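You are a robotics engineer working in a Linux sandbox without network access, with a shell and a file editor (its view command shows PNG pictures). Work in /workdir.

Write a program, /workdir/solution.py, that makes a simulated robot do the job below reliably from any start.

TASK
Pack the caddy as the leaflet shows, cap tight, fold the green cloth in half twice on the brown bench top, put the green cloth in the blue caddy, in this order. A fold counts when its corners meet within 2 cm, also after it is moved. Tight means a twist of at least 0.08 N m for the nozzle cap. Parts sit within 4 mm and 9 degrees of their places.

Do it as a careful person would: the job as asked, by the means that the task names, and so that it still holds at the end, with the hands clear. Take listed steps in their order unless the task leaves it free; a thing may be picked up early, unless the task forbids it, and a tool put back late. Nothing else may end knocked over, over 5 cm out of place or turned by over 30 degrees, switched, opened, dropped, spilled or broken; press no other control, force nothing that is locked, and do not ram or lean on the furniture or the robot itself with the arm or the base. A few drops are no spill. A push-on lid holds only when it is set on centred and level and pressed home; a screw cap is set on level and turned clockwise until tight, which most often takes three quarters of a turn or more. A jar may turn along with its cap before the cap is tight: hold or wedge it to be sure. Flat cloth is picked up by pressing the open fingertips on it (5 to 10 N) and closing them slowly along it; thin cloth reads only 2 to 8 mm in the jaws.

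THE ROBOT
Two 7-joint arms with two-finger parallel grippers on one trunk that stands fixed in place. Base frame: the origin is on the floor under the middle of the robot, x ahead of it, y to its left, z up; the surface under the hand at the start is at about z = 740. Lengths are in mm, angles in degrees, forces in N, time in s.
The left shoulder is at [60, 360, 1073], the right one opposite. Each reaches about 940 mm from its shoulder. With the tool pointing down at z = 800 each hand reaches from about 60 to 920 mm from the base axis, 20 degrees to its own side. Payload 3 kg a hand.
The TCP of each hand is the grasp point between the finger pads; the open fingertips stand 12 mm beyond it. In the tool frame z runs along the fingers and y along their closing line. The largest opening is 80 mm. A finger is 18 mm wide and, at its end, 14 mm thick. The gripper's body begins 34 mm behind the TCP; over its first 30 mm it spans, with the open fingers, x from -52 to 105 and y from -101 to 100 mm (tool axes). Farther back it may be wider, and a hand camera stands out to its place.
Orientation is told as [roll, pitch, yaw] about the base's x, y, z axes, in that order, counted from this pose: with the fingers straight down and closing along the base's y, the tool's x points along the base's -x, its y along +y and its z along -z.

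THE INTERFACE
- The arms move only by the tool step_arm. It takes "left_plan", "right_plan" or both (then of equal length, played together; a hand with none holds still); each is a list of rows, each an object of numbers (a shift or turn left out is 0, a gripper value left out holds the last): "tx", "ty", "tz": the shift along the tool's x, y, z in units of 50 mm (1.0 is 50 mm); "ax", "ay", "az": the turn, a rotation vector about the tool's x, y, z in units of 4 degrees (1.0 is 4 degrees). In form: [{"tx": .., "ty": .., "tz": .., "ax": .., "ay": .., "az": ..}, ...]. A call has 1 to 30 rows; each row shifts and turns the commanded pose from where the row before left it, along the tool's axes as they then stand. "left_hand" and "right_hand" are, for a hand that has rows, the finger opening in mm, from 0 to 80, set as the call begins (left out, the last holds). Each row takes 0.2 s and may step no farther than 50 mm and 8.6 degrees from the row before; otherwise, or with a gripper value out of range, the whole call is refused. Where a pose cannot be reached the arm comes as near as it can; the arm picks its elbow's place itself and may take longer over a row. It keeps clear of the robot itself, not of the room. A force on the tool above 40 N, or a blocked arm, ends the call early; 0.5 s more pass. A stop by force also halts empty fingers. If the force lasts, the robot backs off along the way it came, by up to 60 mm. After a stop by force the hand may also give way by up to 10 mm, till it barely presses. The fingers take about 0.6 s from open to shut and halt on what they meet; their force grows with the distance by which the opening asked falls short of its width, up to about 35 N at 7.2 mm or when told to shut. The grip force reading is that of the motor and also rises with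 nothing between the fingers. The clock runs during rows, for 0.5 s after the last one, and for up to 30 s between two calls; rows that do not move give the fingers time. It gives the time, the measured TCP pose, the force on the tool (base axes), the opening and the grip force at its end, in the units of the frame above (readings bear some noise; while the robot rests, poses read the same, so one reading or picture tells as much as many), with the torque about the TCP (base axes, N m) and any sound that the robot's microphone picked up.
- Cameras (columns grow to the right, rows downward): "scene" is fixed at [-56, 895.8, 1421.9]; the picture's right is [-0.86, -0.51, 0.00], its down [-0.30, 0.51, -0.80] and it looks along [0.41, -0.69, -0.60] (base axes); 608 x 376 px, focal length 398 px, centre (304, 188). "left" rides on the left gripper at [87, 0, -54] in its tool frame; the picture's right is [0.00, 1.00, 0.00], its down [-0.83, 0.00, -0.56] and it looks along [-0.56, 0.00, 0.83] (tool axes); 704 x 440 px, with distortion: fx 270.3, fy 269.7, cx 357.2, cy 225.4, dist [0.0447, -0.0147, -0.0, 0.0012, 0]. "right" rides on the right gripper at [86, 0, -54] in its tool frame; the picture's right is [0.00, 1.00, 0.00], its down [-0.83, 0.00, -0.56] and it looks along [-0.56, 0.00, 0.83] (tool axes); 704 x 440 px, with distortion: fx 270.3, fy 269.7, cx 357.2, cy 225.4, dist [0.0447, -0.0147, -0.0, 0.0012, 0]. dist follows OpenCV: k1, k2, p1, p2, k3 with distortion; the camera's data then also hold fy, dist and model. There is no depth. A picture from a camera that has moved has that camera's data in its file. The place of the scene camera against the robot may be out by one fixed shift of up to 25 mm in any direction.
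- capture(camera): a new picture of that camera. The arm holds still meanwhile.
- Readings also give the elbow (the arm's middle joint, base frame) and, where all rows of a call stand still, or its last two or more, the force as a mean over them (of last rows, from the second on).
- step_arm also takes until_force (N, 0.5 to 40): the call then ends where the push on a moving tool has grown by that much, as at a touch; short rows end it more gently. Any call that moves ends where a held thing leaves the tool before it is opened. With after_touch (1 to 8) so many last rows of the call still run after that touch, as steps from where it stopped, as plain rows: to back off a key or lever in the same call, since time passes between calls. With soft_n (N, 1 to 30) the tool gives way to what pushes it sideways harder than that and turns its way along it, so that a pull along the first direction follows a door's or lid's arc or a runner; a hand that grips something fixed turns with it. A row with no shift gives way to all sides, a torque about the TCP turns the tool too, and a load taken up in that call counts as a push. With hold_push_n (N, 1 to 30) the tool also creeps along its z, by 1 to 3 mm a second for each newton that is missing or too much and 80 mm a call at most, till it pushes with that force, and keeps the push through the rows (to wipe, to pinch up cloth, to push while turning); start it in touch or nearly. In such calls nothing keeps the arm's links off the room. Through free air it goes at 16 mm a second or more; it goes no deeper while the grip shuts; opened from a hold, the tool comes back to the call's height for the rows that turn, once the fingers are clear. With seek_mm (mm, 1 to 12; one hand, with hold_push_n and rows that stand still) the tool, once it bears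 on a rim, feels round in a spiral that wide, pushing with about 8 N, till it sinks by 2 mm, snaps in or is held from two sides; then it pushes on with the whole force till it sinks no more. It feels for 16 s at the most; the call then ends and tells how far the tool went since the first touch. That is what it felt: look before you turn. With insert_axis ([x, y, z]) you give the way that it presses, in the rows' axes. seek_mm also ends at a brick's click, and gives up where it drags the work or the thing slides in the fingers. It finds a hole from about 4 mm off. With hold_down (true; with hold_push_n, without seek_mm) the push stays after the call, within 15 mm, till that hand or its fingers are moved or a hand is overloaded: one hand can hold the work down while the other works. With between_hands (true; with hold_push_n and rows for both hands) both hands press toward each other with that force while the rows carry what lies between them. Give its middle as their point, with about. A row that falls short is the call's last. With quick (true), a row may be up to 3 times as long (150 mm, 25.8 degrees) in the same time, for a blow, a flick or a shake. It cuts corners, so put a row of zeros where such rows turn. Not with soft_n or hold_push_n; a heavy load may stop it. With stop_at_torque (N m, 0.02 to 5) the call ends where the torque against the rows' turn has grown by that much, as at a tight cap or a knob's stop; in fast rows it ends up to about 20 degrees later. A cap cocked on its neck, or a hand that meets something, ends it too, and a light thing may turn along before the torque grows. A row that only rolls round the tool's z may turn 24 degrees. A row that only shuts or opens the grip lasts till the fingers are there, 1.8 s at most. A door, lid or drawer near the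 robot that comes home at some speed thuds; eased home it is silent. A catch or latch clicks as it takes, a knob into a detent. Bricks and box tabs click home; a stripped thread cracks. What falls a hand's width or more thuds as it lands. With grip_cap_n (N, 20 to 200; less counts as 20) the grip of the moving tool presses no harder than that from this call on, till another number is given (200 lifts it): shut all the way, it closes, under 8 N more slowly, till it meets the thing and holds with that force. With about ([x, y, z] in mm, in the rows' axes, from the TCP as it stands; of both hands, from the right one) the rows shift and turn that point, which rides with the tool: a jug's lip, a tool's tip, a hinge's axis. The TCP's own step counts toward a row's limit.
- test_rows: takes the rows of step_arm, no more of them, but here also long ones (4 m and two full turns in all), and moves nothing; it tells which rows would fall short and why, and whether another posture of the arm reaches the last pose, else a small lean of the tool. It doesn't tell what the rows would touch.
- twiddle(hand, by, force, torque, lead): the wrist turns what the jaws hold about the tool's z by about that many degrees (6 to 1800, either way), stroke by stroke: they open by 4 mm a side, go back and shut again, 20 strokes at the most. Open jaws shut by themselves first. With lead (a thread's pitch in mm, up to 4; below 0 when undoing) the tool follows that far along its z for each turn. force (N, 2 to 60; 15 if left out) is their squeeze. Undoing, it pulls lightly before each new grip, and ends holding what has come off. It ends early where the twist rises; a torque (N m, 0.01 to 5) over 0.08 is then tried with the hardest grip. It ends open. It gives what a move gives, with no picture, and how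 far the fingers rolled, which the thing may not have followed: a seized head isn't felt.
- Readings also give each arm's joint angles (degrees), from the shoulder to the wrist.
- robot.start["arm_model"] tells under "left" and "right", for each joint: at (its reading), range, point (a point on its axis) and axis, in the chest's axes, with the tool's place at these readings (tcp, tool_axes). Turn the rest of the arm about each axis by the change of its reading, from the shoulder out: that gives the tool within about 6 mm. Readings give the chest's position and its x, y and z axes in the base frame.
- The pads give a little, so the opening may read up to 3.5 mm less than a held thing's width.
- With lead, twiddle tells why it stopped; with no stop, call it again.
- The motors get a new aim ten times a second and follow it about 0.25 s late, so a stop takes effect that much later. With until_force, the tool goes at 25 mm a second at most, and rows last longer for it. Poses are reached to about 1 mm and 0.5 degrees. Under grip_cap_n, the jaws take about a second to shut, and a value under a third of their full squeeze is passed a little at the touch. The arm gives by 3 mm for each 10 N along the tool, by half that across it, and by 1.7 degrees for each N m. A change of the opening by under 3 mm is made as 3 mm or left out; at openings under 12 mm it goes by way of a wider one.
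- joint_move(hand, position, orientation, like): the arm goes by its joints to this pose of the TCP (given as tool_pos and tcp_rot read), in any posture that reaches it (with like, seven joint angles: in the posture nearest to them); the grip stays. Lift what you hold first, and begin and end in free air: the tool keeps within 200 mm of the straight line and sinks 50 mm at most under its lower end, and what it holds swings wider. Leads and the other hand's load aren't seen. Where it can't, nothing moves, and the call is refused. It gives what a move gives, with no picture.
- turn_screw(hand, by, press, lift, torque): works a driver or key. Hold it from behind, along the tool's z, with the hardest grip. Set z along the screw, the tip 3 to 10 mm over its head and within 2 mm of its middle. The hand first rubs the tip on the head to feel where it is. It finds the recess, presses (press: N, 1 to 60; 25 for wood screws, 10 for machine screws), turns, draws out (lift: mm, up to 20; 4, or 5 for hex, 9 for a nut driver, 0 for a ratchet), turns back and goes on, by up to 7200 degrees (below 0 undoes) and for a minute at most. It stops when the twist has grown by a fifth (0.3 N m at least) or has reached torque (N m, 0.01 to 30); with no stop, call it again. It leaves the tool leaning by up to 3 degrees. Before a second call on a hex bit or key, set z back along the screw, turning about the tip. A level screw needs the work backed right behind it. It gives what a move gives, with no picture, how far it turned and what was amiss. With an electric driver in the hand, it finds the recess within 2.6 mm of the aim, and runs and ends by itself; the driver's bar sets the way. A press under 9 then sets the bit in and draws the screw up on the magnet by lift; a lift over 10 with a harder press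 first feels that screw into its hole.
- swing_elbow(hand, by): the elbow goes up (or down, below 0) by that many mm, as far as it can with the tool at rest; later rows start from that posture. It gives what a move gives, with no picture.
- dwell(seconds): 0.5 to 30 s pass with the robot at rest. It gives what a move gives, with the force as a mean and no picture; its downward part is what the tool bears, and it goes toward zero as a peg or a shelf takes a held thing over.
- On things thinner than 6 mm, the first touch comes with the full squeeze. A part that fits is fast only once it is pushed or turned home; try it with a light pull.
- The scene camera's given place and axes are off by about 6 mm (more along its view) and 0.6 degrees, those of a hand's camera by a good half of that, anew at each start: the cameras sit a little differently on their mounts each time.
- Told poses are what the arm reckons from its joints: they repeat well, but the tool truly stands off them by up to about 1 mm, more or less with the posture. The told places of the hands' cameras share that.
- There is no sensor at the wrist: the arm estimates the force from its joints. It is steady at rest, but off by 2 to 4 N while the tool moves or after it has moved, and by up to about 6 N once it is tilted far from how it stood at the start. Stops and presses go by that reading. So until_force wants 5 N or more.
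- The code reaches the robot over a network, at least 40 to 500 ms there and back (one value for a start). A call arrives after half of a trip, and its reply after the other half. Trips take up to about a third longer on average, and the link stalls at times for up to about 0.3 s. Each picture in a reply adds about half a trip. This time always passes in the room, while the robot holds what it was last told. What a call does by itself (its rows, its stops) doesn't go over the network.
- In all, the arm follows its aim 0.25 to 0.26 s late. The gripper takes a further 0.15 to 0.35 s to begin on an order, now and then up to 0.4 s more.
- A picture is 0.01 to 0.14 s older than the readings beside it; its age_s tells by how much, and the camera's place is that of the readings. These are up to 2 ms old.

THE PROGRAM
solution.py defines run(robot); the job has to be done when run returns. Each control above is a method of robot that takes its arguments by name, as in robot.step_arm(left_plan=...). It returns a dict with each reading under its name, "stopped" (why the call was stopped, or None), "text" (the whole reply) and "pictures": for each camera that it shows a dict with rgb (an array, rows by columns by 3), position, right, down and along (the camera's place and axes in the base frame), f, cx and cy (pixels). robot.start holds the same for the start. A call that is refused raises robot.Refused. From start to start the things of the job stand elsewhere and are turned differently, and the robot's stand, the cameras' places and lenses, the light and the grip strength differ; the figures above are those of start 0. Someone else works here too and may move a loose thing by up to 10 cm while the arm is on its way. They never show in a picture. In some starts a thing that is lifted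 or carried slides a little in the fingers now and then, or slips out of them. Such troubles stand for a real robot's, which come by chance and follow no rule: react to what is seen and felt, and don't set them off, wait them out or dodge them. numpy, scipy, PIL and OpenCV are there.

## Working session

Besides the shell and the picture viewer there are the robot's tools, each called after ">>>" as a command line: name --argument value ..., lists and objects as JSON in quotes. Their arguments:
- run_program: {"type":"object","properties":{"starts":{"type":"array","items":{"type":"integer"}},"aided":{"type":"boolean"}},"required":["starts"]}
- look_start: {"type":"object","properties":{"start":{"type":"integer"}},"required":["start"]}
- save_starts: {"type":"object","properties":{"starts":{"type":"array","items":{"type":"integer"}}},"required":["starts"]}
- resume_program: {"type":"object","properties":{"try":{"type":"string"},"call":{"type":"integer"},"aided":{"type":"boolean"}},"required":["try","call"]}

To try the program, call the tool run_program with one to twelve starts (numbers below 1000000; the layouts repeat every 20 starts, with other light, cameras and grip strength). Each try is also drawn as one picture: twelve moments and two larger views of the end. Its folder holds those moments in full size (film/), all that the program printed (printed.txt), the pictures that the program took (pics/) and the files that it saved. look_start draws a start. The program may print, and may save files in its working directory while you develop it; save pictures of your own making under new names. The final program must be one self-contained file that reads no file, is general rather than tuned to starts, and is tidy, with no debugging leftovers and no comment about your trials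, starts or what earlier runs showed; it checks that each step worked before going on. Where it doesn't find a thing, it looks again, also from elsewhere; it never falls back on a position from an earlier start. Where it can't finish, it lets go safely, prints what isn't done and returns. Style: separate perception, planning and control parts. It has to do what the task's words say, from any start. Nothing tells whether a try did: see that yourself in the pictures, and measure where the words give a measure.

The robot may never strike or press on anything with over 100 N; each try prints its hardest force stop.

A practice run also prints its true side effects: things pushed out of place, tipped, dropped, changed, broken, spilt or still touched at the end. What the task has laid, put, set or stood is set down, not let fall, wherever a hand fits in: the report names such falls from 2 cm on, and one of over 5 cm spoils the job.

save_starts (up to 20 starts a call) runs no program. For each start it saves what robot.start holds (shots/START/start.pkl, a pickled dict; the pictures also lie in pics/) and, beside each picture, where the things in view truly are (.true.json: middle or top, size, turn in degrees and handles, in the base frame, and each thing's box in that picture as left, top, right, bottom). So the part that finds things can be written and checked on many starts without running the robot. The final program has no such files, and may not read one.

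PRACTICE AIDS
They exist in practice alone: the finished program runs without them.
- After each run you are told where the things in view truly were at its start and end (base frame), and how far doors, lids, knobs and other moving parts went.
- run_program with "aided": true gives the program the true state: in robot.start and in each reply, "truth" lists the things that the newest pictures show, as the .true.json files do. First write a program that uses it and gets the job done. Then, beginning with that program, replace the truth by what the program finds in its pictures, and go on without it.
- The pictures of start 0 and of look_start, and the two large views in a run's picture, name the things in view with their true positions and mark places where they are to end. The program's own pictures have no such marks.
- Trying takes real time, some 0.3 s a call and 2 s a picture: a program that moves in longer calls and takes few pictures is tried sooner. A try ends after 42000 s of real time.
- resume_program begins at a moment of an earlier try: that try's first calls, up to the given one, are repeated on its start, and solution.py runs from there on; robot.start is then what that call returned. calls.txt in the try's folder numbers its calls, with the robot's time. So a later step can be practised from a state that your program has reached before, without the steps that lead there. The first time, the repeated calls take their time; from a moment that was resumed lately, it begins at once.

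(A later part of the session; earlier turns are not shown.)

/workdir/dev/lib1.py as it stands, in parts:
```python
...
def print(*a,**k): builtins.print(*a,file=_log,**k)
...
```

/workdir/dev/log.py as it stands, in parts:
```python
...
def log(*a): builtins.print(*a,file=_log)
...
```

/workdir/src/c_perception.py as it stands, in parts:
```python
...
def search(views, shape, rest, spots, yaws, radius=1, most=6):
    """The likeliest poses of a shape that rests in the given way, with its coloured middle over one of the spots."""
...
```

```bash
cd /workdir; cat dev/stl.sh; bash dev/stl.sh 053; echo; cat dev/cl.sh
```

```text
#!/bin/bash
# stl.sh RUN : corner offsets at: landing, after fold 2, at the clamp, before release, end
for d in /workdir/runs/$1*; do python3 - $d <<'P'
import sys,re
L=open(sys.argv[1]+'/log.txt').read().split('\n'); S=[l for l in L if l.startswith('ST ')]
def last(tag,k=-1):
    s=[l for l in S if l.split()[1]==tag]
    return re.sub(r'\s+','',s[k].split('] ',1)[1].rsplit(' ',1)[0])[1:-1]+' '+s[k].split()[-1] if s else '-'
def l1(tag,k): 
    s=[l for l in S if l.split()[1]==tag]; return [int(v) for v in re.findall(r'-?\d+',s[k].split('L1')[1])[:2]] if s else [0,0]
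a,b=l1('step>fold_strip',0),l1('step>fold_strip',-1)
f2=[l for l in L if l.startswith('second_fold')]; lean=re.findall(r',-(\d+)\)',f2[-1]) if f2 else ''
print(sys.argv[1].split('start')[1],*lean,'drag',b[0]-a[0],b[1]-a[1],'F2',last('step>fold_strip'),'| CL',last('clamp>grip'),'w',*[re.search(r'\[(.*?)\]',l).group(1).replace(', ','/') for l in L if l.startswith('clamp w')],'| END',last('stow>play'),'sh',sum(l.startswith('shoves') for l in L))
P
done
660 drag 0 0 F2 [8,-2,2],[-2,8,7],[11,-1,8] 15.8 | CL [-6,2,-2],[-6,2,11],[-12,4,-2] 14.5 w 2.6/2.6 | END - sh 6
661 drag 0 0 F2 [7,0,2],[3,1,8],[7,-6,3] 9.7 | CL [-6,0,1],[-4,1,3],[-6,7,5] 10.5 w 2.8/2.7 4.2/4.3 | END [0,0,2],[7,2,8],[3,5,4] 10.8 sh 3
663 drag 0 0 F2 [4,-5,2],[-2,-5,7],[3,-12,3] 12.7 | CL [-5,5,3],[0,6,5],[-4,12,6] 14.0 w 3.1/2.8 4.7/4.3 | END [0,1,1],[10,10,6],[4,10,4] 15.4 sh 5
664 drag 0 0 F2 [7,1,1],[16,-4,3],[16,0,5] 16.8 | CL [-7,0,0],[-16,5,4],[-17,3,4] 17.7 w 2.6/2.6 4.1/4.1 | END [-4,-2,1],[-10,1,3],[-8,0,5] 10.5 sh 3
665 drag 0 1 F2 [10,1,0],[18,3,3],[16,8,5] 18.6 | CL [-10,-1,1],[-17,-3,2],[-16,-7,1] 17.5 w 2.7/2.5 4.0/4.2 | END [-4,-3,1],[-5,-6,4],[-2,-5,6] 8.8 sh 2
666 drag 0 0 F2 [6,0,2],[0,-7,3],[-4,-3,5] 10.9 | CL [-5,2,2],[1,10,6],[4,8,6] 11.7 w 2.7/2.6 4.4/4.2 | END [0,3,2],[5,9,4],[12,11,5] 17.0 sh 6
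667 drag 0 0 F2 [7,-3,2],[20,14,3],[17,16,5] 24.6 | CL [-7,2,2],[-21,-14,-3],[-17,-14,-2] 25.4 w 2.7/2.5 3.4/3.8 | END [-2,-1,2],[-7,-21,2],[-4,-24,6] 25.1 sh 3
669 drag 0 0 F2 [7,1,1],[15,7,6],[10,14,9] 19.4 | CL [-7,0,1],[-17,-6,0],[-12,-12,-1] 18.0 w 2.6/2.6 4.0/4.3 | END [-2,-1,1],[-4,-11,8],[3,-16,10] 19.1 sh 2
670 drag 0 0 F2 [6,1,1],[13,-4,3],[13,3,5] 14.2 | CL [-6,1,1],[-13,5,4],[-14,0,4] 14.6 w 2.7/2.3 4.1/4.1 | END [-2,1,2],[-1,9,3],[2,8,5] 9.6 sh 2
672 drag 0 0 F2 [9,0,1],[18,5,4],[15,11,5] 19.3 | CL [-9,1,1],[-18,-4,0],[-16,-9,0] 18.4 w 2.8/2.5 4.1/4.1 | END [-6,0,2],[-10,-5,4],[-7,-6,5] 11.9 sh 3
674 drag 0 0 F2 [6,1,1],[8,5,3],[8,13,5] 16.1 | CL [-7,0,2],[-9,-4,1],[-10,-10,0] 14.1 w 2.9/2.7 4.1/4.5 | END [-2,-2,1],[1,-9,3],[6,-9,6] 12.4 sh 3
675 drag 0 0 F2 [6,0,2],[-5,-3,10],[1,-12,4] 13.9 | CL [-6,3,2],[4,13,6],[-1,19,6] 19.9 w 2.6/2.4 4.6/4.1 | END [-12,10,11],[-31,36,12],[-22,21,-1] 49.0 sh 4

#!/bin/bash
# cl.sh RUN pattern : cloth log
for d in /workdir/runs/$1*; do echo "-- ${d##*/}"; grep -E "^(${2:-find_cloth|first_fold|second_fold|stowing|shoves|far_corners|!!|== REC|clamp|   REFUSED})" $d/log.txt | sed -E 's/np.float64//g; s/array//g; s/ +/ /g; s/, /,/g; s/\[[0-9.]+s\]//; s/\. / /g; s/\.\]/]/g' | sed -E "${3:-}" | cut -c1-${W:-260}; done
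```

```bash
cd /workdir; tail -45 runs/053_start675/log.txt | cut -c1-330
```

```text
   #82 step_ t212(1028) reach  l [404.0, 299.5, 990.3] [0.2, 19.1, -90.0] F[1.4, 1.1, 1.2] w77.8 q[17, -25, 0, 157, -22, 56, -59] 
   #83 pic v019 step>find_cloth>look_from>look
find_cloth size [205.  170.6] full 0.93 centre [468.  330.8] head 179.6 err [[-7, 2]] own [[376, 407, 746], [371, 416, 742], [369, 403, 733], [374, 403, 734]] SPREAD 15.9 [[5, 0, 1], [2, 13, 9], [7, 4, 13]] [0.3s]
shoves c2 left (-90,0)->(-90,0) to [464. 328.   0.] 180 [0.7s]
   #84 step_ t215(1038) enter  l [467.8, 330.6, 917.3] [-0.1, -0.1, -90.2] F[2.6, 3.3, 3.8] w77.8 q[18, -8, -15, 154, -4, 34, -84] 
   #85 step_ t217(1042) shove  l [468.1, 331.0, 835.4] [0.0, -0.1, -90.1] F[0.9, 2.7, 3.2] w77.8 q[19, 7, -14, 154, 5, 19, -90] 
ST clamp_overhang>shove L1 [374, 403, 734] [[-5, 0, -1], [2, 4, 12], [-3, 13, 8]] 15.9
   #86 pic v020 step>stow>clamp_overhang>shove>confirm>look
   #87 step_ t219(1050) shove  l [468.0, 329.9, 763.7] [0.0, 0.0, -90.2] F[-1.2, 1.9, 1.1] w77.8 q[13, 21, -6, 151, 14, 8, -97] 
ST clamp_overhang>shove L1 [374, 403, 734] [[-5, 0, -1], [2, 4, 12], [-3, 13, 8]] 15.9
   #88 step_ t222(1073) touch_down {'until_force': 5} l [468.3, 331.0, 756.5] [0.0, 0.0, -90.1] F[0.6, 1.0, 4.6] w77.8 q[12, 22, -5, 151, 15, 7, -97] ["stopped in row 8 (left hand): the force on the tool changed by as much as was asked; the commanded pose now lies on the row's line, as far along as the tool got"]
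ST shove>touch_down L1 [374, 403, 735] [[-6, 0, -1], [2, 4, 12], [-3, 13, 8]] 16.1
   #89 step_ t224(1110) shove {'hold_push_n': 6} l [464.5, 327.4, 756.4] [0.1, 0.0, -90.1] F[2.0, 2.5, 3.8] w77.8 q[12, 22, -4, 152, 15, 7, -97] 
ST clamp_overhang>shove L1 [371, 400, 733] [[-5, 0, -2], [2, 4, 13], [-3, 12, 7]] 17.0
   #90 step_ t226(1138) withdraw  l [463.5, 328.0, 915.3] [-0.1, 0.0, -90.1] F[-0.1, 3.2, -1.4] w77.8 q[18, -8, -14, 155, -4, 34, -83] 
ST shove>withdraw L1 [372, 400, 731] [[-5, 0, -2], [1, 4, 15], [-3, 12, 7]] 18.5
   #91 step_ t228(1145) enter  l [404.1, 299.1, 989.0] [0.2, 18.9, -89.8] F[-0.2, 0.3, 0.1] w77.8 q[17, -25, 0, 157, -22, 56, -59] 
   #92 pic v021 step>find_cloth>look_from>look
find_cloth size [202.8 168.6] full 0.94 centre [465.1 328.7] head 179.4 err [[-6, 3]] own [[373, 404, 746], [368, 412, 738], [367, 400, 729], [372, 400, 731]] SPREAD 18.5 [[5, 0, 2], [1, 12, 9], [6, 4, 17]] [0.3s]
   #93 step_ t241(1192) enter  l [376.2, 459.6, 987.1] [-70.4, 0.1, 9.2] F[0.3, 3.8, 1.6] w77.8 q[-1, -4, -46, 147, 47, 92, -60] 
   #94 step_ t243(1198) withdraw  r [478.6, -280.9, 1047.4] [0.0, -0.2, -0.2] F[-0.8, -0.2, 0.0] w17.8 q[26, -20, -14, 143, -6, 56, 16] 
   #95 joint t247(1210) enter  r [376.9, 199.5, 988.8] [70.1, -0.1, -8.9] F[-0.2, 1.6, -0.1] w17.8 q[55, 13, 3, 125, 138, 33, -62] 
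   #96 step_ t249(1215) play  r [376.8, 199.6, 843.2] [69.9, 0.1, -9.1] F[-0.7, 2.3, -0.2] w79.9 q[56, 31, 0, 122, 147, 46, -75] l [376.0, 458.4, 841.9] [-70.3, 0.0, 9.0] F[1.6, 4.9, 3.6] w77.8 q[-3, 28, -39, 142, 61, 93, -84] 
ST clamp>play L1 [372, 400, 731] [[-5, 0, -2], [1, 4, 15], [-4, 12, 7]] 18.5
   #97 pic v022 step>stow>clamp_overhang>clamp>confirm>look
   #98 step_ t252(1225) play  r [377.3, 203.6, 748.7] [70.0, 0.1, -9.2] F[-0.2, 1.6, 0.8] w79.9 q[56, 46, 0, 115, 150, 53, -79] l [375.4, 454.2, 746.8] [-70.3, 0.0, 9.0] F[3.2, 4.9, 2.1] w77.8 q[-8, 45, -31, 134, 69, 92, -93] 
ST clamp>play L1 [372, 400, 731] [[-5, 0, -2], [1, 4, 15], [-4, 12, 7]] 18.5
   #99 step_ t254(1236) play  r [376.9, 265.6, 748.1] [69.8, 0.1, -9.2] F[-1.5, 1.3, -0.9] w79.9 q[59, 51, 1, 103, 152, 46, -78] l [376.1, 392.7, 746.9] [-70.3, 0.0, 9.0] F[1.6, 3.9, 2.4] w77.8 q[-3, 41, -27, 141, 75, 88, -93] 
ST clamp>play L1 [372, 400, 731] [[-5, 0, -2], [1, 4, 15], [-4, 12, 7]] 18.5
   #100 step_ t257(1268) grip  r [377.1, 266.5, 749.6] [70.2, 0.0, -9.2] F[-0.9, 2.1, 3.2] w4.6 q[59, 51, 1, 103, 152, 46, -78] l [376.3, 391.7, 748.5] [-70.6, -0.2, 8.9] F[1.2, 2.6, 6.5] w4.1 q[-3, 41, -27, 141, 75, 88, -93] 
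ST clamp>grip L1 [369, 389, 747] [[-6, 3, 2], [4, 13, 6], [-1, 19, 6]] 19.9
clamp w [4.6, 4.1] own [[373, 402, 753], [368, 408, 753], [363, 392, 749], [369, 389, 747]] [0.4s]
   #101 step_ t264(1369) play  r [618.3, 105.6, 993.8] [23.7, 31.3, -65.5] F[-0.4, 9.2, 0.8] w4.3 q[54, 27, -17, 103, 61, 32, 65] l [617.1, 219.9, 993.9] [-28.6, 42.2, 70.0] F[1.4, -5.9, 1.9] w4.1 q[32, 7, -27, 129, 74, 49, 32] 
   #102 step_ t267(1411) play  r [710.4, -79.7, 995.5] [47.4, 16.8, -71.9] F[-1.6, 9.7, 0.9] w4.3 q[43, 25, -16, 107, 98, 7, 16] l [708.5, 32.2, 996.5] [-55.2, 30.8, 54.1] F[1.7, -7.4, -1.0] w4.1 q[41, 26, -18, 106, 108, 32, 6] 
ST stow>play L1 [704, 25, 999] [[-3, 1, 4], [-1, 15, 4], [-6, 18, 6]] 19.9
   #103 step_ t272(1472) play  r [515.9, -80.9, 804.1] [30.3, 21.7, -77.7] F[-1.1, 9.6, 1.3] w4.3 q[52, 27, -16, 128, 137, 15, -11] l [514.6, 31.5, 805.2] [-30.1, 41.7, 69.2] F[2.6, -5.9, 3.7] w4.1 q[42, 28, -10, 129, 123, 36, 0] 
ST stow>play L1 [512, 24, 809] [[-2, 1, 5], [0, 16, 4], [-4, 19, 8]] 21.0
   #104 step_ t274(1502) grip  r [516.7, -79.6, 804.4] [30.4, 21.7, -77.6] F[0.0, 0.3, 1.0] w18.5 q[52, 27, -16, 128, 138, 15, -11] l [514.7, 30.1, 805.7] [-30.2, 41.7, 69.1] F[1.5, 4.0, 3.1] w18.0 q[42, 28, -10, 129, 123, 36, 0] 
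ST stow>grip L1 [515, 26, 795] [[3, -3, 6], [11, 13, -2], [9, 13, 7]] 19.6
   #105 step_ t278(1540) play  r [515.8, -85.2, 937.8] [30.1, 21.0, -78.2] F[-1.6, 1.1, 0.7] w18.5 q[46, 7, -6, 138, 97, 3, 28] l [516.0, 37.5, 938.1] [-29.7, 41.4, 69.6] F[2.8, 5.2, 0.5] w18.0 q[41, 8, -8, 135, 103, 28, 21] 
ST stow>play L1 [486, -112, 816] [[-12, 10, 11], [-31, 36, 12], [-22, 21, -1]] 49.0
   #106 step_ t283(1584) enter  l [480.6, 680.2, 1046.7] [-0.4, 0.1, 0.1] F[0.2, 2.0, 1.9] w18.0 q[5, -2, -42, 124, -1, 58, -36] 
   #107 step_ t286(1607) enter  r [540.5, -25.8, 990.2] [-0.4, 19.3, -0.2] F[0.5, 0.9, 0.6] w18.5 q[40, 21, -9, 100, 13, 76, 26] 
   #108 pic v023 stowed>find_cloth>look_from>look
find_cloth size [136.8 125.4] full 1.02 centre [526.8 -67.3] head 179.0 err [[6, -14]] own [[456, -59, 749], [448, -64, 747], [451, -97, 747], [517, -99, 747]] [0.3s]
```

```bash
cd /workdir; ls runs/053_start675/ runs/053_start675/film | head -70; cat runs/053_start675/calls.txt | tail -12
```

```text
runs/053_start675/:
calls.txt
film
film.png
log.txt
pics
printed.txt
solution.py
v000.pkl
v001.pkl
v002.pkl
v003.pkl
v004.pkl
v005.pkl
v006.pkl
v007.pkl
v008.pkl
v009.pkl
v010.pkl
v011.pkl
v012.pkl
v013.pkl
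v014.pkl
v015.pkl
v016.pkl
v017.pkl
v018.pkl
v019.pkl
v020.pkl
v021.pkl
v022.pkl
v023.pkl

runs/053_start675/film:
00_0s.png
01_17s.png
02_29s.png
03_54s.png
04_81s.png
05_101s.png
06_114s.png
07_138s.png
08_186s.png
09_224s.png
10_254s.png
11_287s.png
97 249.7 s capture
98 252.3 s step_arm
99 254.2 s step_arm
100 256.9 s step_arm
101 264.1 s step_arm
102 267.3 s step_arm
103 271.8 s step_arm
104 274.3 s step_arm
105 278.0 s step_arm
106 282.7 s step_arm
107 286.0 s step_arm
108 286.4 s capture
```

View /workdir/runs/053_start675/film.png

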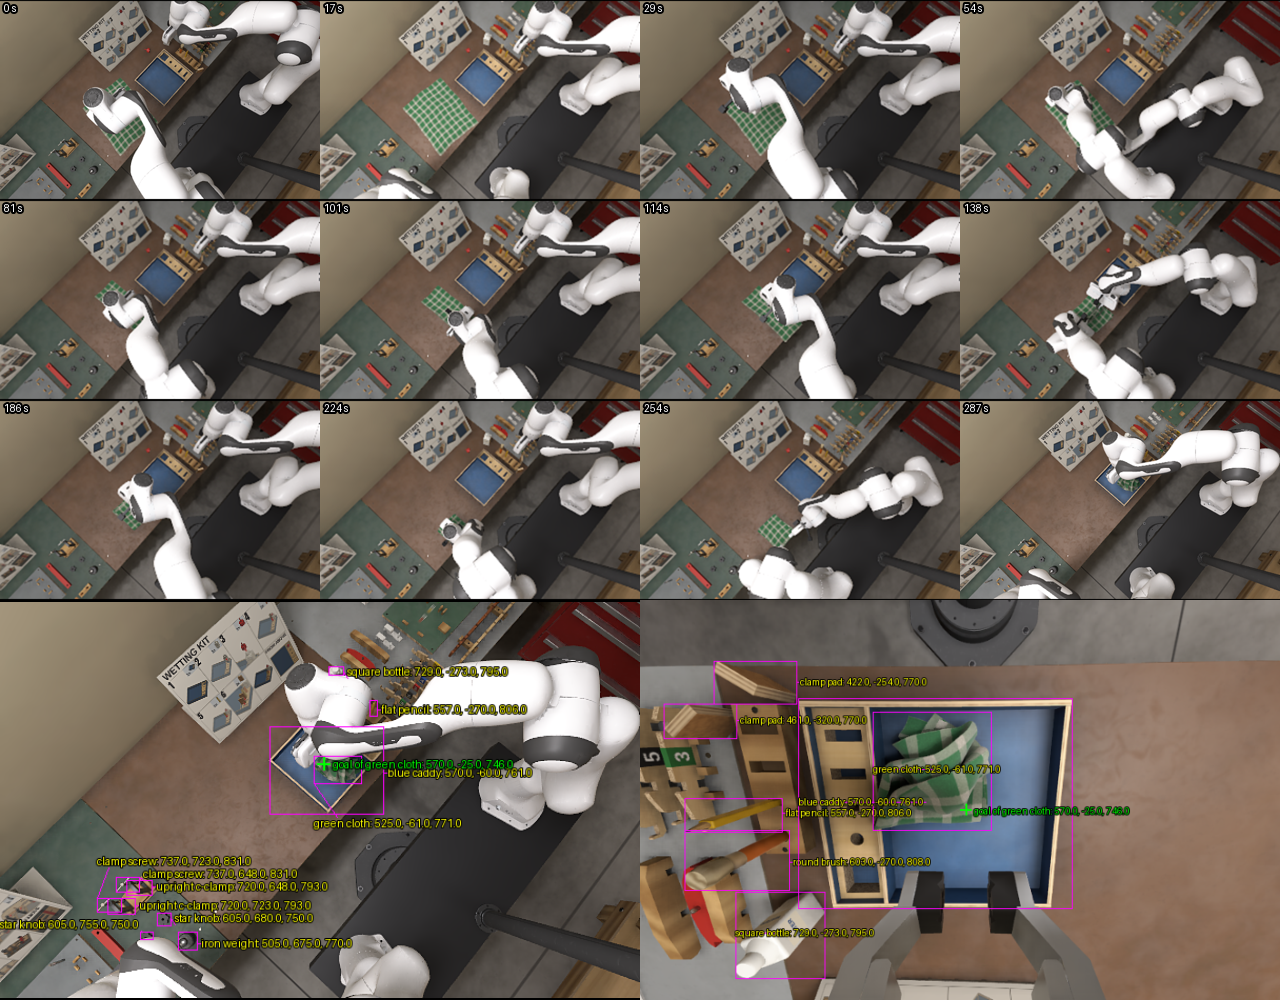

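```bash
cd /workdir; cat dev/t27.py; grep -nE "fold_strip|far_corners|clamp w|^find_cloth" runs/053_start667/log.txt | cut -c1-330 | sed -n 1,30p
```

```text
import sys,re,glob,numpy as np
R=[]
for run in sys.argv[1:]:
  for d in sorted(glob.glob('/workdir/runs/%s_*'%run)):
    L=open(d+'/log.txt').read().split('\n'); k=[i for i,l in enumerate(L) if l.startswith('ST fold_strip>grip')]
    if not k: continue
    k=k[0]; S=[l for l in L[:k+3] if l.startswith('ST ')][-4:]; v=[np.array([int(x) for x in re.findall(r'-?\d+',l.split('L1')[1])[:12]]).reshape(4,3) for l in S]
    tcp=[float(x) for x in re.search(r' r \[(.*?)\]',L[k-3]).group(1).split(',')]; a,b,c,e=v
    o=np.argsort(b[2:,2])+2; h=b[o,2]+b[0,2]-tcp[2]; x=tcp[0]-b[0,0]
    print(d[-12:],'x%4.0f z%3.0f hem%3.0f%3.0f drag%3d  r3%4.0f r4%4.0f | open dx'%(x,tcp[2]-740,*h,b[0,0]-a[0,0],x+h[0],x+h[1]),(c[o]-b[o])[:,[0,2]].ravel(),'| end d',e[o,0],'z',e[o,2],'res',(e[o,0]-x-h).round(),'dy',(e[o,1]-b[o,1]),'y',e[o,1],'L1',(e[0]-b[0])[:2]); R.append((e[o,0]-x-h))
R=np.array(R); print(np.median(R,0),R.std(0))
21:find_cloth size [404.1 325.6] full 0.98 centre [563.4 162.6] head 2.5 err [[1, -3], [1, 2], [2, -3], [2, 0]] own [[352, 316, 741], [369, -5, 741], [771, 11, 741], [755, 332, 741]] [0.3s]
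38:find_cloth size [407.4 163.5] full 0.98 centre [528.9 112.7] head -0.1 err [[-3, -3], [3, -4]] own [[321, 36, 741], [325, 32, 742], [728, 37, 743], [723, 41, 741]] FOLD1 [[4, -4], [5, -4]] [0.3s]
43:   #36 pic v009 step>fold_strip>clamp_overhang>shove>confirm>look
51:find_cloth size [396.6 164. ] full 0.97 centre [473.7 295.2] head -0.6 err [[2, -4], [3, -2]] own [[271, 220, 723], [273, 216, 729], [664, 217, 743], [659, 222, 741]] FOLD1 [[2, -4], [5, -5]] [0.3s]
56:   #48 pic v011 step>fold_strip>clamp_overhang>clamp>confirm>look
60:clamp w [2.7, 2.5] own [[261, 230, 745], [262, 223, 748], [639, 212, 743], [632, 215, 741]] [0.3s]
62:   #53 pic v012 step>fold_strip>far_corners>look
63:   #54 pic v013 step>fold_strip>far_corners>look
64:far_corners {'right': array([636.5, 207. ,   0. ]), 'left': array([652., 373.,   0.])} own [[520, 239, 841], [522, 231, 840], [633, 210, 743], [626, 213, 741]] [0.4s]
65:   #55 step_ t137(607) fold_strip  r [591.3, 229.4, 787.4] [-44.9, 47.9, -131.8] F[0.6, 5.6, 2.7] w2.5 q[32, 64, 13, 73, 77, 44, 87] l [612.0, 339.5, 790.4] [30.2, 22.1, 97.1] F[-2.6, -8.3, 0.7] w2.5 q[-20, 43, 17, 100, 10, 69, 81] 
66:ST step>fold_strip L1 [626, 213, 741] [[7, -3, 2], [-31, 9, 55], [-30, 18, 57]] 69.5
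68:ST fold_strip>grip L1 [626, 213, 741] [[7, -3, 2], [-38, 19, 44], [-40, 17, 53]] 72.2
69:   #57 step_ t144(670) fold_strip  r [591.5, 225.7, 920.2] [-44.6, 47.5, -131.7] F[-0.8, -0.9, 2.1] w17.6 q[31, 47, 12, 82, 73, 46, 96] l [611.5, 344.6, 924.3] [30.4, 21.7, 97.2] F[-1.3, -1.0, 1.4] w17.4 q[-20, 30, 17, 100, 13, 82, 83] 
70:ST step>fold_strip L1 [626, 213, 741] [[7, -3, 2], [20, 14, 3], [17, 16, 5]] 24.6
76:find_cloth size [203.5 171.2] full 0.98 centre [547.2 295.4] head -1.5 err [[13, -3]] own [[643, 229, 746], [646, 227, 744], [633, 210, 743], [626, 213, 741]] SPREAD 24.6 [[7, -3, 2], [20, 14, 3], [17, 16, 5]] [0.4s]
99:find_cloth size [207.5 174.4] full 0.98 centre [551.7 316.2] head -179.5 err [[-12, 2]] own [[450, 382, 746], [446, 384, 744], [459, 401, 743], [466, 398, 741]] SPREAD 24.6 [[-7, 3, 2], [-20, -14, 3], [-16, -16, 5]] [0.3s]
117:find_cloth size [201.7 175.3] full 0.95 centre [368.  320.6] head 179.9 err [[-5, 4]] own [[267, 386, 739], [264, 388, 734], [276, 405, 738], [283, 402, 739]] SPREAD 24.1 [[12, 17, 4], [3, -2, 5], [19, 14, 5]] [0.3s]
130:clamp w [3.4, 3.8] own [[265, 383, 748], [261, 383, 747], [275, 399, 752], [282, 397, 750]] [0.3s]
147:find_cloth size [206.1 176. ] full 0.98 centre [ 474.6 -164.2] head -173.3 err [[-4, 5]] own [[370, -124, 753], [367, -121, 749], [372, -101, 749], [374, -100, 747]] SPREAD 25.1 [[-7, -21, 2], [-2, -1, 2], [-4, -24, 6]] [0.6s]
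```

```bash
cd /workdir; sed -n '/^clamp w/,/pic v01[0-9] step>find_cloth/p' runs/053_start667/log.txt | cut -c1-330 | head -24
```

```text
clamp w [2.7, 2.5] own [[261, 230, 745], [262, 223, 748], [639, 212, 743], [632, 215, 741]] [0.3s]
   #52 step_ t133(536) play  r [521.5, 237.6, 829.7] [0.3, 57.6, -80.6] F[1.0, 8.2, 3.8] w2.5 q[34, 50, 17, 90, 83, 34, 52] l [528.2, 349.6, 831.3] [-0.3, 24.9, 89.9] F[-2.5, -9.6, 1.1] w2.5 q[-34, 18, 30, 140, 33, 30, 55] 
   #53 pic v012 step>fold_strip>far_corners>look
   #54 pic v013 step>fold_strip>far_corners>look
far_corners {'right': array([636.5, 207. ,   0. ]), 'left': array([652., 373.,   0.])} own [[520, 239, 841], [522, 231, 840], [633, 210, 743], [626, 213, 741]] [0.4s]
   #55 step_ t137(607) fold_strip  r [591.3, 229.4, 787.4] [-44.9, 47.9, -131.8] F[0.6, 5.6, 2.7] w2.5 q[32, 64, 13, 73, 77, 44, 87] l [612.0, 339.5, 790.4] [30.2, 22.1, 97.1] F[-2.6, -8.3, 0.7] w2.5 q[-20, 43, 17, 100, 10, 69, 81] 
ST step>fold_strip L1 [626, 213, 741] [[7, -3, 2], [-31, 9, 55], [-30, 18, 57]] 69.5
   #56 step_ t140(651) grip  r [591.5, 230.5, 787.6] [-44.9, 48.0, -131.8] F[-0.7, -1.4, 2.3] w17.6 q[32, 64, 13, 72, 77, 44, 87] l [611.6, 338.2, 791.5] [29.9, 22.0, 97.0] F[-0.9, -1.4, 1.4] w17.4 q[-19, 43, 17, 100, 10, 68, 81] 
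ST fold_strip>grip L1 [626, 213, 741] [[7, -3, 2], [-38, 19, 44], [-40, 17, 53]] 72.2
   #57 step_ t144(670) fold_strip  r [591.5, 225.7, 920.2] [-44.6, 47.5, -131.7] F[-0.8, -0.9, 2.1] w17.6 q[31, 47, 12, 82, 73, 46, 96] l [611.5, 344.6, 924.3] [30.4, 21.7, 97.2] F[-1.3, -1.0, 1.4] w17.4 q[-20, 30, 17, 100, 13, 82, 83] 
ST step>fold_strip L1 [626, 213, 741] [[7, -3, 2], [20, 14, 3], [17, 16, 5]] 24.6
   #58 step_ t148(678) enter  r [478.1, -281.3, 1044.4] [0.3, 0.2, 0.0] F[0.7, -0.1, 1.0] w17.6 q[18, -20, -7, 143, -2, 56, 13] 
   #59 step_ t150(685) withdraw  l [484.2, 344.5, 1049.5] [30.3, 21.7, 97.2] F[-0.9, -3.0, -0.6] w17.4 q[-24, -1, 17, 122, 19, 91, 79] 
   #60 joint t154(698) enter  l [492.0, 261.9, 1049.6] [-0.1, 20.1, -90.0] F[0.2, -0.9, -0.8] w17.4 q[17, -13, 3, 136, -20, 65, -61] 
   #61 step_ t156(701) reach  l [493.0, 261.9, 1059.6] [-0.1, 20.0, -89.9] F[-0.5, -1.1, -1.3] w17.4 q[17, -13, 3, 135, -20, 67, -61] 
   #62 pic v014 step>find_cloth>look_from>look
clamp w [3.4, 3.8] own [[265, 383, 748], [261, 383, 747], [275, 399, 752], [282, 397, 750]] [0.3s]
   #97 step_ t267(1345) play  r [497.0, 76.9, 994.6] [18.3, 34.6, -65.5] F[0.3, 8.2, 1.9] w3.1 q[36, 10, 8, 125, 60, 27, 64] l [497.9, 203.3, 995.2] [-22.8, 42.9, 73.8] F[-1.6, -10.5, -0.1] w3.8 q[35, -12, -24, 150, 68, 40, 39] 
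   #98 step_ t271(1402) play  r [609.2, -231.8, 996.1] [47.6, 17.0, -72.0] F[-0.7, 7.0, 0.1] w3.1 q[20, 2, -3, 134, 112, 13, -10] l [605.8, -109.2, 997.7] [-54.9, 30.2, 54.1] F[-2.2, -9.5, 1.8] w3.8 q[56, 25, -14, 105, 125, 17, -2] 
ST stow>play L1 [604, -99, 998] [[-3, 0, 4], [-5, -23, 7], [-2, -21, 5]] 24.6
   #99 step_ t276(1466) play  r [414.7, -232.6, 804.8] [30.2, 21.5, -78.0] F[0.5, 8.4, 2.3] w3.1 q[23, 10, -3, 155, 141, 24, -35] l [412.7, -109.3, 805.5] [-22.9, 43.0, 73.9] F[-0.6, -11.0, 1.5] w3.8 q[57, 30, -4, 123, 137, 25, 4] 
ST stow>play L1 [411, -99, 807] [[0, 0, 4], [-1, -23, 8], [1, -21, 5]] 24.4
   #100 step_ t278(1493) grip  r [415.5, -231.2, 804.7] [30.3, 21.7, -77.7] F[0.5, -0.5, 2.1] w18.3 q[23, 10, -3, 155, 141, 24, -35] l [412.8, -111.2, 807.3] [-23.1, 43.0, 73.6] F[-2.1, -2.1, -0.8] w17.8 q[57, 30, -3, 122, 137, 24, 4] 
ST stow>grip L1 [374, -100, 747] [[-2, -1, 2], [-7, -21, 2], [-4, -24, 6]] 25.1
```

```bash
cd /workdir; cat > dev/t29.py <<'E'
# fold 2 error budget
import sys,re,glob,numpy as np,ast
np.set_printoptions(precision=0,suppress=True,linewidth=220)
def nums(s): return [float(x) for x in re.findall(r'-?\d+\.?\d*',s)]
for run in sys.argv[1:]:
  for d in sorted(glob.glob('/workdir/runs/%s_*'%run)):
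    L=open(d+'/log.txt').read().split('\n'); k=[i for i,l in enumerate(L) if l.startswith('ST fold_strip>grip')]
    if not k: continue
    k=k[0]; S=[l for l in L[:k+3] if l.startswith('ST ')][-3:]
    def own(l):
        v=np.array(nums(l.split('L1')[1])[:12]).reshape(4,3); v[1:]+=v[0]; return v
    b,c,e=[own(l) for l in S]
    tr=np.array(nums(re.search(r' r \[(.*?)\]',L[k-3]).group(1))); tl=np.array(nums(re.search(r' l \[(.*?)\]',L[k-3]).group(1)))
    fc=[l for l in L if l.startswith('far_corners')][0]; f=np.array(nums(fc.split('own')[0])).reshape(2,3)
    ic=[i for i,l in enumerate(L) if l.startswith('clamp w')][0]; cl=np.array(nums(L[ic].split('own')[1])[:12]).reshape(4,3); tc=np.array(nums(re.search(r' r \[(.*?)\]',L[ic-1]).group(1))); tcl=np.array(nums(re.search(r' l \[(.*?)\]',L[ic-1]).group(1)))
    pre=[l for l in L[:ic] if l.startswith('find_cloth')][-1]; po=np.array(nums(pre.split('own')[1])[:12]).reshape(4,3); er=pre.split('err')[1].split('own')[0]
    near=np.argsort(po[:,0])[:2]
    print(d[-3:],'pre y',po[near,1]-tc[1],'z',po[near,2]-740,'post y',cl[near,1]-tc[1],'x',cl[near,0]-tc[0],'span %.0f'%(tcl[1]-tc[1]),'| far-L1',(f[0]-b[0])[:2],'hd %.0f'%(np.degrees(np.arctan2(*(f[1]-f[0])[[1,0]]))-90),'tcp-L1',(tr-b[0])[:2],'hem',(b[2:]-tr).ravel(),'| end-tcp',(e[2:]-tr)[:,:2].ravel(),'end',(e[1:]-e[0])[:,:2].ravel())
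E
python3 dev/t29.py 053
```

```text
660 pre y [-17. -10.] z [-16. -30.] post y [-16.   6.] x [ 1. 13.] span 125 | far-L1 [12. -7.] hd -4 tcp-L1 [-25.  12.] hem [ -7.   0. -11.  -1. -16.   2.] | end-tcp [ 23.  -4.  36. -14.] end [ 8. -2. -2.  8. 11. -1.]
661 pre y [-13. -17.] z [-24. -12.] post y [ -6. -16.] x [-9. -8.] span 121 | far-L1 [ 8. -3.] hd -3 tcp-L1 [-42.  19.] hem [  6.   1.  12.   8. -10.  14.] | end-tcp [ 45. -18.  49. -25.] end [ 7.  0.  3.  1.  7. -6.]
663 pre y [-13. -18.] z [-21. -14.] post y [ -6. -16.] x [-6. -7.] span 120 | far-L1 [ 4. -8.] hd -3 tcp-L1 [-44.  11.] hem [  5.  -2.  10.   6. -14.  11.] | end-tcp [ 42. -16.  47. -23.] end [  4.  -5.  -2.  -5.   3. -12.]
664 pre y [-12. -19.] z [-15.  -6.] post y [ 6. -4.] x [-26. -22.] span 121 | far-L1 [ 8. -3.] hd -1 tcp-L1 [-38.  16.] hem [ 9.  4. 18.  8. 16. 20.] | end-tcp [ 54. -20.  54. -16.] end [ 7.  1. 16. -4. 16.  0.]
665 pre y [-14. -18.] z [-17. -10.] post y [ -6. -12.] x [-16. -12.] span 122 | far-L1 [12.  1.] hd -4 tcp-L1 [-34.  21.] hem [ 6. -8. 12.  8.  0. 17.] | end-tcp [ 52. -17.  50. -12.] end [10.  1. 18.  3. 16.  8.]
666 pre y [-17. -20.] z [-19. -11.] post y [-11. -16.] x [-14.  -8.] span 122 | far-L1 [ 7. -2.] hd -2 tcp-L1 [-42.  17.] hem [  6. -13.  10.   9.  -5.  16.] | end-tcp [ 42. -24.  38. -20.] end [ 6.  0.  0. -7. -4. -3.]
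667 pre y [-14. -18.] z [-17. -11.] post y [ -4. -11.] x [-11. -10.] span 124 | far-L1 [10. -6.] hd -5 tcp-L1 [-35.  16.] hem [ 4. -7.  9.  5.  2. 11.] | end-tcp [55. -2. 52. -0.] end [ 7. -3. 20. 14. 17. 16.]
669 pre y [-14. -20.] z [-24. -12.] post y [ -8. -17.] x [-7. -6.] span 121 | far-L1 [ 8. -4.] hd -2 tcp-L1 [-39.  18.] hem [  4. -15.  10.   4.  -4.  10.] | end-tcp [ 54. -11.  49.  -4.] end [ 7.  1. 15.  7. 10. 14.]
670 pre y [-16. -20.] z [-16.  -9.] post y [ -6. -13.] x [-21. -15.] span 122 | far-L1 [ 8. -1.] hd -4 tcp-L1 [-38.  20.] hem [ 7. -7. 14. 10.  3. 19.] | end-tcp [ 51. -24.  51. -17.] end [ 6.  1. 13. -4. 13.  3.]
672 pre y [-10. -14.] z [-20. -11.] post y [ -4. -10.] x [-8. -8.] span 128 | far-L1 [13. -4.] hd -5 tcp-L1 [-31.  16.] hem [ 4. -9.  9.  4.  0. 10.] | end-tcp [ 49. -11.  46.  -5.] end [ 9.  0. 18.  5. 15. 11.]
674 pre y [-13. -18.] z [-17. -10.] post y [ -5. -12.] x [-11.  -6.] span 121 | far-L1 [ 7. -1.] hd -3 tcp-L1 [-41.  18.] hem [  6. -10.   9.   7.   0.  13.] | end-tcp [ 49. -13.  49.  -5.] end [ 6.  1.  8.  5.  8. 13.]
675 pre y [-19. -14.] z [-13. -26.] post y [-18.  -1.] x [-11.  -3.] span 122 | far-L1 [ 8. -3.] hd -2 tcp-L1 [-38.  16.] hem [  2.   1.   4.   4. -14.  15.] | end-tcp [ 33. -19.  39. -28.] end [  6.   0.  -5.  -3.   1. -12.]
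```

```bash
cd /workdir; for d in runs/053_*; do echo "${d##*start} $(grep '^second_fold' $d/log.txt | tail -1 | cut -c12-150)"; grep -E "^   #[0-9]+ step_ t[0-9()]+ (fold_strip|grip) +r" $d/log.txt | grep -A1 -m1 fold_strip | sed -E 's/q\[[^]]*\]//g' | cut -c25-230; done
```

```text
660 
old_strip  r [553.8, 291.5, 788.9] [-44.7, 47.9, -129.7] F[0.1, 6.0, -0.4] w2.4  l [559.5, 406.9, 787.9] [36.8, 38.6, 111.1] F[-0.8, -4.7, -2.5] w2.6  
rip  r [553.5, 292.0, 788.5] [-44.5, 47.9, -129.5] F[0.6, 2.0, -1.3] w18.4  l [559.8, 405.5, 788.3] [36.7, 38.6, 110.9] F[-1.6, -0.4, -2.1] w17.7  
661 
old_strip  r [620.3, 138.6, 785.8] [-37.3, 38.9, -118.4] F[1.3, 3.9, -0.3] w2.7  l [635.5, 248.5, 787.6] [37.9, 38.5, 113.3] F[-4.2, -7.1, -1.0] w2.7  
rip  r [620.4, 139.0, 785.1] [-37.2, 38.8, -118.2] F[0.6, -3.9, -0.5] w17.6  l [635.7, 247.2, 787.9] [37.9, 38.5, 113.3] F[-3.5, 0.6, -0.9] w17.6  
663 
old_strip  r [643.6, 140.0, 785.7] [-44.6, 48.3, -129.4] F[2.1, 4.6, -1.2] w2.8  l [662.4, 251.8, 790.8] [36.4, 38.6, 111.8] F[-3.3, -5.1, -1.9] w2.8  
rip  r [643.6, 140.9, 785.7] [-44.4, 48.3, -129.1] F[1.8, -1.1, -2.2] w17.7  l [662.4, 250.6, 790.8] [36.1, 38.6, 111.6] F[-1.5, 1.0, -1.3] w17.7  
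664 
old_strip  r [584.6, 236.7, 786.5] [-44.2, 47.7, -126.1] F[-0.1, 5.7, -0.6] w2.6  l [595.8, 347.6, 785.2] [32.8, 29.4, 107.0] F[-1.6, -5.7, -2.0] w2.6  
rip  r [584.7, 237.3, 786.3] [-44.1, 47.8, -126.0] F[-0.6, 1.6, -0.4] w17.7  l [596.5, 346.4, 785.6] [32.6, 29.4, 106.9] F[-1.1, -0.2, -1.5] w18.5  
665 
old_strip  r [625.5, 124.6, 784.4] [-44.0, 48.0, -129.6] F[1.5, 4.2, 1.3] w2.7  l [643.0, 236.8, 790.3] [36.5, 39.1, 111.1] F[-1.1, -3.2, -1.0] w2.5  
rip  r [625.7, 125.4, 784.3] [-43.9, 48.1, -129.4] F[1.9, -1.2, 1.4] w17.7  l [643.3, 235.5, 790.6] [36.2, 39.1, 110.8] F[0.4, 1.1, 0.3] w17.6  
666 
old_strip  r [609.3, 196.9, 785.7] [-44.6, 47.8, -128.5] F[-1.6, 4.1, 2.0] w2.7  l [623.1, 309.4, 790.2] [36.6, 38.5, 112.3] F[-0.7, -6.1, -0.3] w2.6  
rip  r [609.0, 197.9, 785.3] [-44.4, 47.9, -128.4] F[-0.8, -0.9, 1.1] w17.7  l [623.3, 308.5, 790.4] [36.5, 38.4, 112.1] F[-0.2, -1.3, -0.6] w17.5  
667 
old_strip  r [591.3, 229.4, 787.4] [-44.9, 47.9, -131.8] F[0.6, 5.6, 2.7] w2.5  l [612.0, 339.5, 790.4] [30.2, 22.1, 97.1] F[-2.6, -8.3, 0.7] w2.5  
rip  r [591.5, 230.5, 787.6] [-44.9, 48.0, -131.8] F[-0.7, -1.4, 2.3] w17.6  l [611.6, 338.2, 791.5] [29.9, 22.0, 97.0] F[-0.9, -1.4, 1.4] w17.4  
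669 
old_strip  r [644.8, 139.7, 792.5] [-44.6, 48.2, -127.6] F[-0.1, 5.4, 0.4] w2.6  l [658.5, 250.7, 790.7] [36.5, 38.4, 113.1] F[-0.8, -5.4, 0.8] w2.6  
rip  r [644.9, 140.7, 792.3] [-44.4, 48.2, -127.5] F[0.3, 0.3, 0.9] w17.6  l [658.7, 249.4, 791.1] [36.3, 38.3, 112.9] F[-0.2, -0.8, 0.4] w17.6  
670 
old_strip  r [658.9, 88.9, 786.3] [-44.2, 47.6, -130.1] F[1.8, 6.1, -1.9] w2.5  l [675.6, 203.8, 786.9] [37.0, 38.6, 111.3] F[-1.2, -6.8, -2.2] w2.3  
rip  r [658.9, 90.2, 786.5] [-43.8, 47.5, -129.9] F[0.4, -0.6, -1.7] w17.6  l [675.8, 201.9, 787.6] [36.7, 38.4, 111.0] F[-0.3, -0.2, -0.8] w18.4  
672 
old_strip  r [595.8, 224.8, 786.3] [-43.6, 47.9, -129.6] F[3.5, 5.7, 0.0] w2.8  l [612.0, 342.0, 788.6] [36.4, 38.5, 110.3] F[0.8, -3.2, 0.8] w2.5  
rip  r [595.7, 225.6, 785.8] [-43.6, 48.0, -129.6] F[2.1, 0.6, 0.3] w17.7  l [612.6, 340.5, 789.7] [36.2, 38.4, 110.1] F[0.3, 3.1, 0.7] w17.5  
674 
old_strip  r [673.3, 93.0, 786.0] [-44.6, 48.0, -128.8] F[4.2, 1.3, -1.5] w2.7  l [687.5, 207.0, 791.1] [36.6, 38.5, 112.2] F[-2.3, -2.9, -0.2] w2.6  
rip  r [673.0, 92.4, 786.5] [-44.6, 47.9, -128.9] F[3.9, -2.7, -2.4] w17.7  l [687.6, 210.0, 789.5] [37.0, 38.6, 112.1] F[-1.7, -0.2, 0.5] w17.6  
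675 
old_strip  r [625.0, 195.8, 788.2] [-44.1, 47.7, -128.5] F[-0.4, 7.7, 0.2] w2.6  l [639.1, 308.4, 788.1] [36.8, 38.8, 112.4] F[-1.6, -2.0, 1.8] w2.4  
rip  r [625.7, 196.0, 787.3] [-44.0, 47.7, -128.4] F[-0.6, 1.6, -0.8] w17.8  l [639.4, 307.0, 788.6] [36.6, 38.7, 112.1] F[-1.1, 4.3, 1.3] w18.5  
```

```bash
cd /workdir; sed -n '/SPREAD/,$p' runs/053_start660/log.txt | grep -vE "pic v|enter|withdraw|reach|^ST shove|^ST clamp_overhang|touch_down| shove " | sed -E 's/np.float64//g; s/, /,/g' | cut -c1-250 | head -70
```

```text
find_cloth size [207.2 165.9] full 0.97 centre [493.6 359.8] head -1.7 err [[4,-1]] own [[577,287,748],[590,278,749],[587,277,743],[579,279,741]] SPREAD 15.8 [[8,-2,2],[-2,8,7],[11,-1,8]] [0.4s]
refit caddy [419.7 -61.6 739.9]/[0.3 0. ] q0.88 err [-0.3 -1.6 -0.1] true [420.0,-60.0,761.0] yaw -90.0 tilt 0 [0.0s]
shoves c23 left (-91,0)->(90,0) to [494. 358.   0.] 180 [1.8s]
find_cloth size [210.5 167.2] full 0.97 centre [496.7 363.5] head 179.0 err [[-1,6]] own [[404,430,749],[395,439,749],[398,440,743],[406,438,741]] SPREAD 13.6 [[-8,2,2],[-11,1,8],[-2,-8,8]] [0.4s]
shoves c17 right (89,27)->(90,27) to [312. 358.   0.] -180 [0.3s]
find_cloth size [209.9 167.8] full 0.90 centre [311.6 362.9] head -179.5 err [[-9,9]] own [[222,428,746],[213,436,740],[220,437,732],[226,436,734]] SPREAD 16.8 [[6,-1,2],[-7,-1,8],[2,-9,14]] [0.3s]
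   #103 step_ t247(1174) play  r [214.3,232.4,843.5] [70.1,-0.1,-3.9] F[-0.6,1.3,-0.3] w78.2 q[39,33,32,128,163,42,-100] l [223.4,488.5,843.6] [-70.0,0.2,9.3] F[0.8,-1.5,0.5] w77.9 q[-11,25,-50,152,44,91,-96] 
ST clamp>play L1 [226,436,734] [[-6,1,-2],[-4,-8,12],[-13,0,6]] 16.8
   #105 step_ t249(1181) play  r [214.4,236.2,748.8] [70.1,0.3,-4.2] F[-0.5,0.5,0.9] w78.2 q[42,48,27,121,160,49,-105] l [222.3,485.3,749.2] [-70.1,0.2,9.3] F[0.5,-0.1,-1.8] w77.9 q[-19,45,-37,144,55,88,-107] 
ST clamp>play L1 [226,436,734] [[-6,1,-2],[-4,-8,12],[-13,0,6]] 16.8
   #106 step_ t251(1189) play  r [214.1,297.6,748.8] [69.9,0.3,-4.2] F[1.2,1.3,0.0] w78.2 q[47,53,27,108,163,42,-104] l [222.2,422.9,748.6] [-70.0,0.2,9.3] F[2.1,1.6,-1.5] w77.9 q[-15,42,-33,152,61,84,-109] 
ST clamp>play L1 [226,436,734] [[-6,1,-2],[-4,-8,12],[-13,0,6]] 16.8
   #107 step_ t253(1220) grip  r [214.2,297.8,749.0] [70.0,0.3,-4.2] F[0.9,1.3,0.4] w3.1 q[47,53,27,108,163,42,-104] l [222.2,423.1,749.0] [-70.0,0.2,9.3] F[2.4,0.2,-0.6] w4.2 q[-15,42,-33,152,61,84,-109] 
ST clamp>grip L1 [225,431,750] [[-9,2,2],[-3,-3,1],[-13,2,3]] 13.5
   #108 step_ t255(1248) grip  r [214.1,297.9,749.1] [70.0,0.3,-4.2] F[1.0,1.3,0.1] w80.1 q[47,53,27,108,163,43,-104] l [222.2,423.1,749.1] [-70.1,0.1,9.2] F[1.3,0.5,-2.2] w80.1 q[-15,42,-33,152,61,84,-109] 
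ST clamp>grip L1 [226,434,735] [[-8,1,-2],[-4,-4,8],[-14,0,2]] 14.1
   #109 step_ t258(1258) clamp  r [214.9,232.1,843.6] [69.9,0.3,-4.3] F[0.4,2.2,0.1] w80.1 q[39,33,32,128,163,42,-100] l [222.6,488.3,843.7] [-69.9,0.2,9.2] F[1.7,0.7,-1.7] w80.1 q[-10,25,-51,152,44,91,-97] 
!! clamp Slipped the fingers did not close on all layers of the cloth's end
== RECOVER
   #110 step_ t259(1263) grip  r [214.2,232.6,844.1] [70.0,0.3,-4.2] F[0.7,1.5,0.1] w60.0 q[39,33,32,128,163,42,-100] l [222.5,488.4,843.7] [-70.0,0.1,9.2] F[1.2,1.1,-0.6] w60.0 q[-11,25,-51,152,44,91,-97] 
ST recover>grip L1 [226,434,735] [[-8,1,-2],[-4,-4,8],[-14,0,2]] 14.1
find_cloth size [206.5 167.7] full 0.91 centre [312.9 362.3] head -178.8 err [[-7,9]] own [[222,430,743],[212,434,737],[218,435,733],[226,434,735]] SPREAD 14.1 [[8,-1,2],[-6,-1,4],[4,-5,10]] [0.5s]
shoves c5 right (91,0)->(90,0) to [304. 356.   0.] -180 [0.5s]
find_cloth size [194.6 168.9] full 0.91 centre [310.7 357.1] head 178.9 err [[-1,9]] own [[218,429,736],[212,432,724],[219,432,721],[224,430,725]] SPREAD 15.3 [[-7,0,3],[5,-2,4],[-1,-3,15]] [0.3s]
   #134 step_ t318(1476) play  r [214.1,226.4,844.2] [69.9,0.1,-4.2] F[0.6,1.6,-0.3] w78.0 q[39,32,32,129,163,43,-100] l [224.2,484.6,844.1] [-70.0,0.0,9.0] F[1.4,0.8,0.0] w80.1 q[-45,16,-20,154,35,82,-88] 
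ST clamp>play L1 [224,430,725] [[-5,2,-4],[-6,-1,11],[-12,2,-1]] 15.3
   #136 step_ t320(1485) play  r [213.2,229.8,748.7] [69.8,0.0,-4.3] F[0.5,2.1,-0.1] w78.0 q[42,47,27,122,161,50,-105] l [224.0,480.8,748.8] [-70.0,-0.1,9.0] F[0.8,-1.7,-0.6] w80.1 q[-46,36,-14,147,43,74,-97] 
ST clamp>play L1 [224,430,725] [[-5,2,-4],[-6,-1,11],[-12,2,-1]] 15.3
   #137 step_ t322(1491) play  r [213.4,291.9,748.8] [69.7,0.1,-4.3] F[1.0,2.4,0.2] w78.0 q[47,52,27,110,163,43,-105] l [223.5,419.3,748.4] [-69.9,0.0,9.0] F[1.3,-0.7,-3.0] w80.1 q[-44,34,-10,155,50,69,-100] 
ST clamp>play L1 [224,430,725] [[-5,2,-4],[-6,-1,11],[-12,2,-1]] 15.3
   #138 step_ t324(1514) grip  r [213.9,292.2,749.1] [69.7,0.0,-4.3] F[0.4,2.0,-0.4] w2.6 q[47,52,27,110,163,43,-105] l [223.4,419.1,749.3] [-69.9,-0.1,9.1] F[0.8,-1.4,0.1] w4.2 q[-44,34,-10,155,50,69,-100] 
ST clamp>grip L1 [220,423,749] [[-9,2,2],[-5,4,4],[-15,4,4]] 16.0
   #139 step_ t326(1536) grip  r [213.8,292.1,749.0] [69.7,0.0,-4.3] F[0.4,1.9,-0.3] w80.1 q[47,52,27,110,163,43,-105] l [223.3,419.1,748.6] [-70.1,0.3,8.7] F[1.5,-1.2,-2.6] w79.6 q[-44,34,-10,154,50,69,-100] 
ST clamp>grip L1 [222,427,728] [[-6,2,-2],[-6,2,11],[-12,4,-2]] 14.5
   #140 step_ t328(1553) clamp  r [214.6,225.9,844.3] [69.6,0.0,-4.3] F[0.6,1.9,-0.4] w80.1 q[39,32,32,129,163,42,-100] l [223.8,484.2,844.0] [-70.0,0.3,8.8] F[-0.3,-1.3,-3.2] w79.6 q[-45,16,-19,154,35,82,-87] 
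!! clamp Slipped the fingers did not close on all layers of the cloth's end
== RECOVER
   #141 step_ t330(1558) grip  r [214.3,226.1,844.5] [69.7,0.0,-4.3] F[0.9,1.6,0.2] w60.0 q[39,32,32,129,163,42,-100] l [223.7,484.3,843.8] [-70.1,0.3,8.7] F[-0.6,-1.2,-2.6] w59.7 q[-45,16,-19,154,35,82,-87] 
ST recover>grip L1 [222,427,728] [[-6,2,-2],[-6,2,11],[-12,4,-2]] 14.5
find_cloth size [194.5 168.2] full 0.91 centre [310.2 357. ] head 179.6 err [[4,9]] own [[216,429,739],[210,431,726],[216,429,726],[222,427,728]] SPREAD 14.5 [[6,-2,0],[12,-4,2],[6,-2,13]] [0.4s]
shoves c4 right (89,0)->(90,0) to [297. 357.   0.] 180 [0.5s]
   REFUSED joint_move it found no way there; nothing moved
   REFUSED joint_move it found no way there; nothing moved
   REFUSED joint_move it found no way there; nothing moved
   REFUSED joint_move it found no way there; nothing moved
   REFUSED joint_move it found no way there; nothing moved
== RECOVER
   #157 step_ t366(1669) grip  r [434.7,331.3,1037.1] [0.1,0.0,86.7] F[-1.0,-1.3,0.6] w60.0 q[54,63,29,27,-26,93,-20] l [481.0,679.5,1049.0] [-0.1,0.2,-0.1] F[-0.9,1.1,-1.1] w59.7 q[-43,-2,6,124,0,58,-37] 
ST recover>grip L1 [222,427,728] [[-6,2,-2],[-6,2,11],[-12,4,-2]] 14.5
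```

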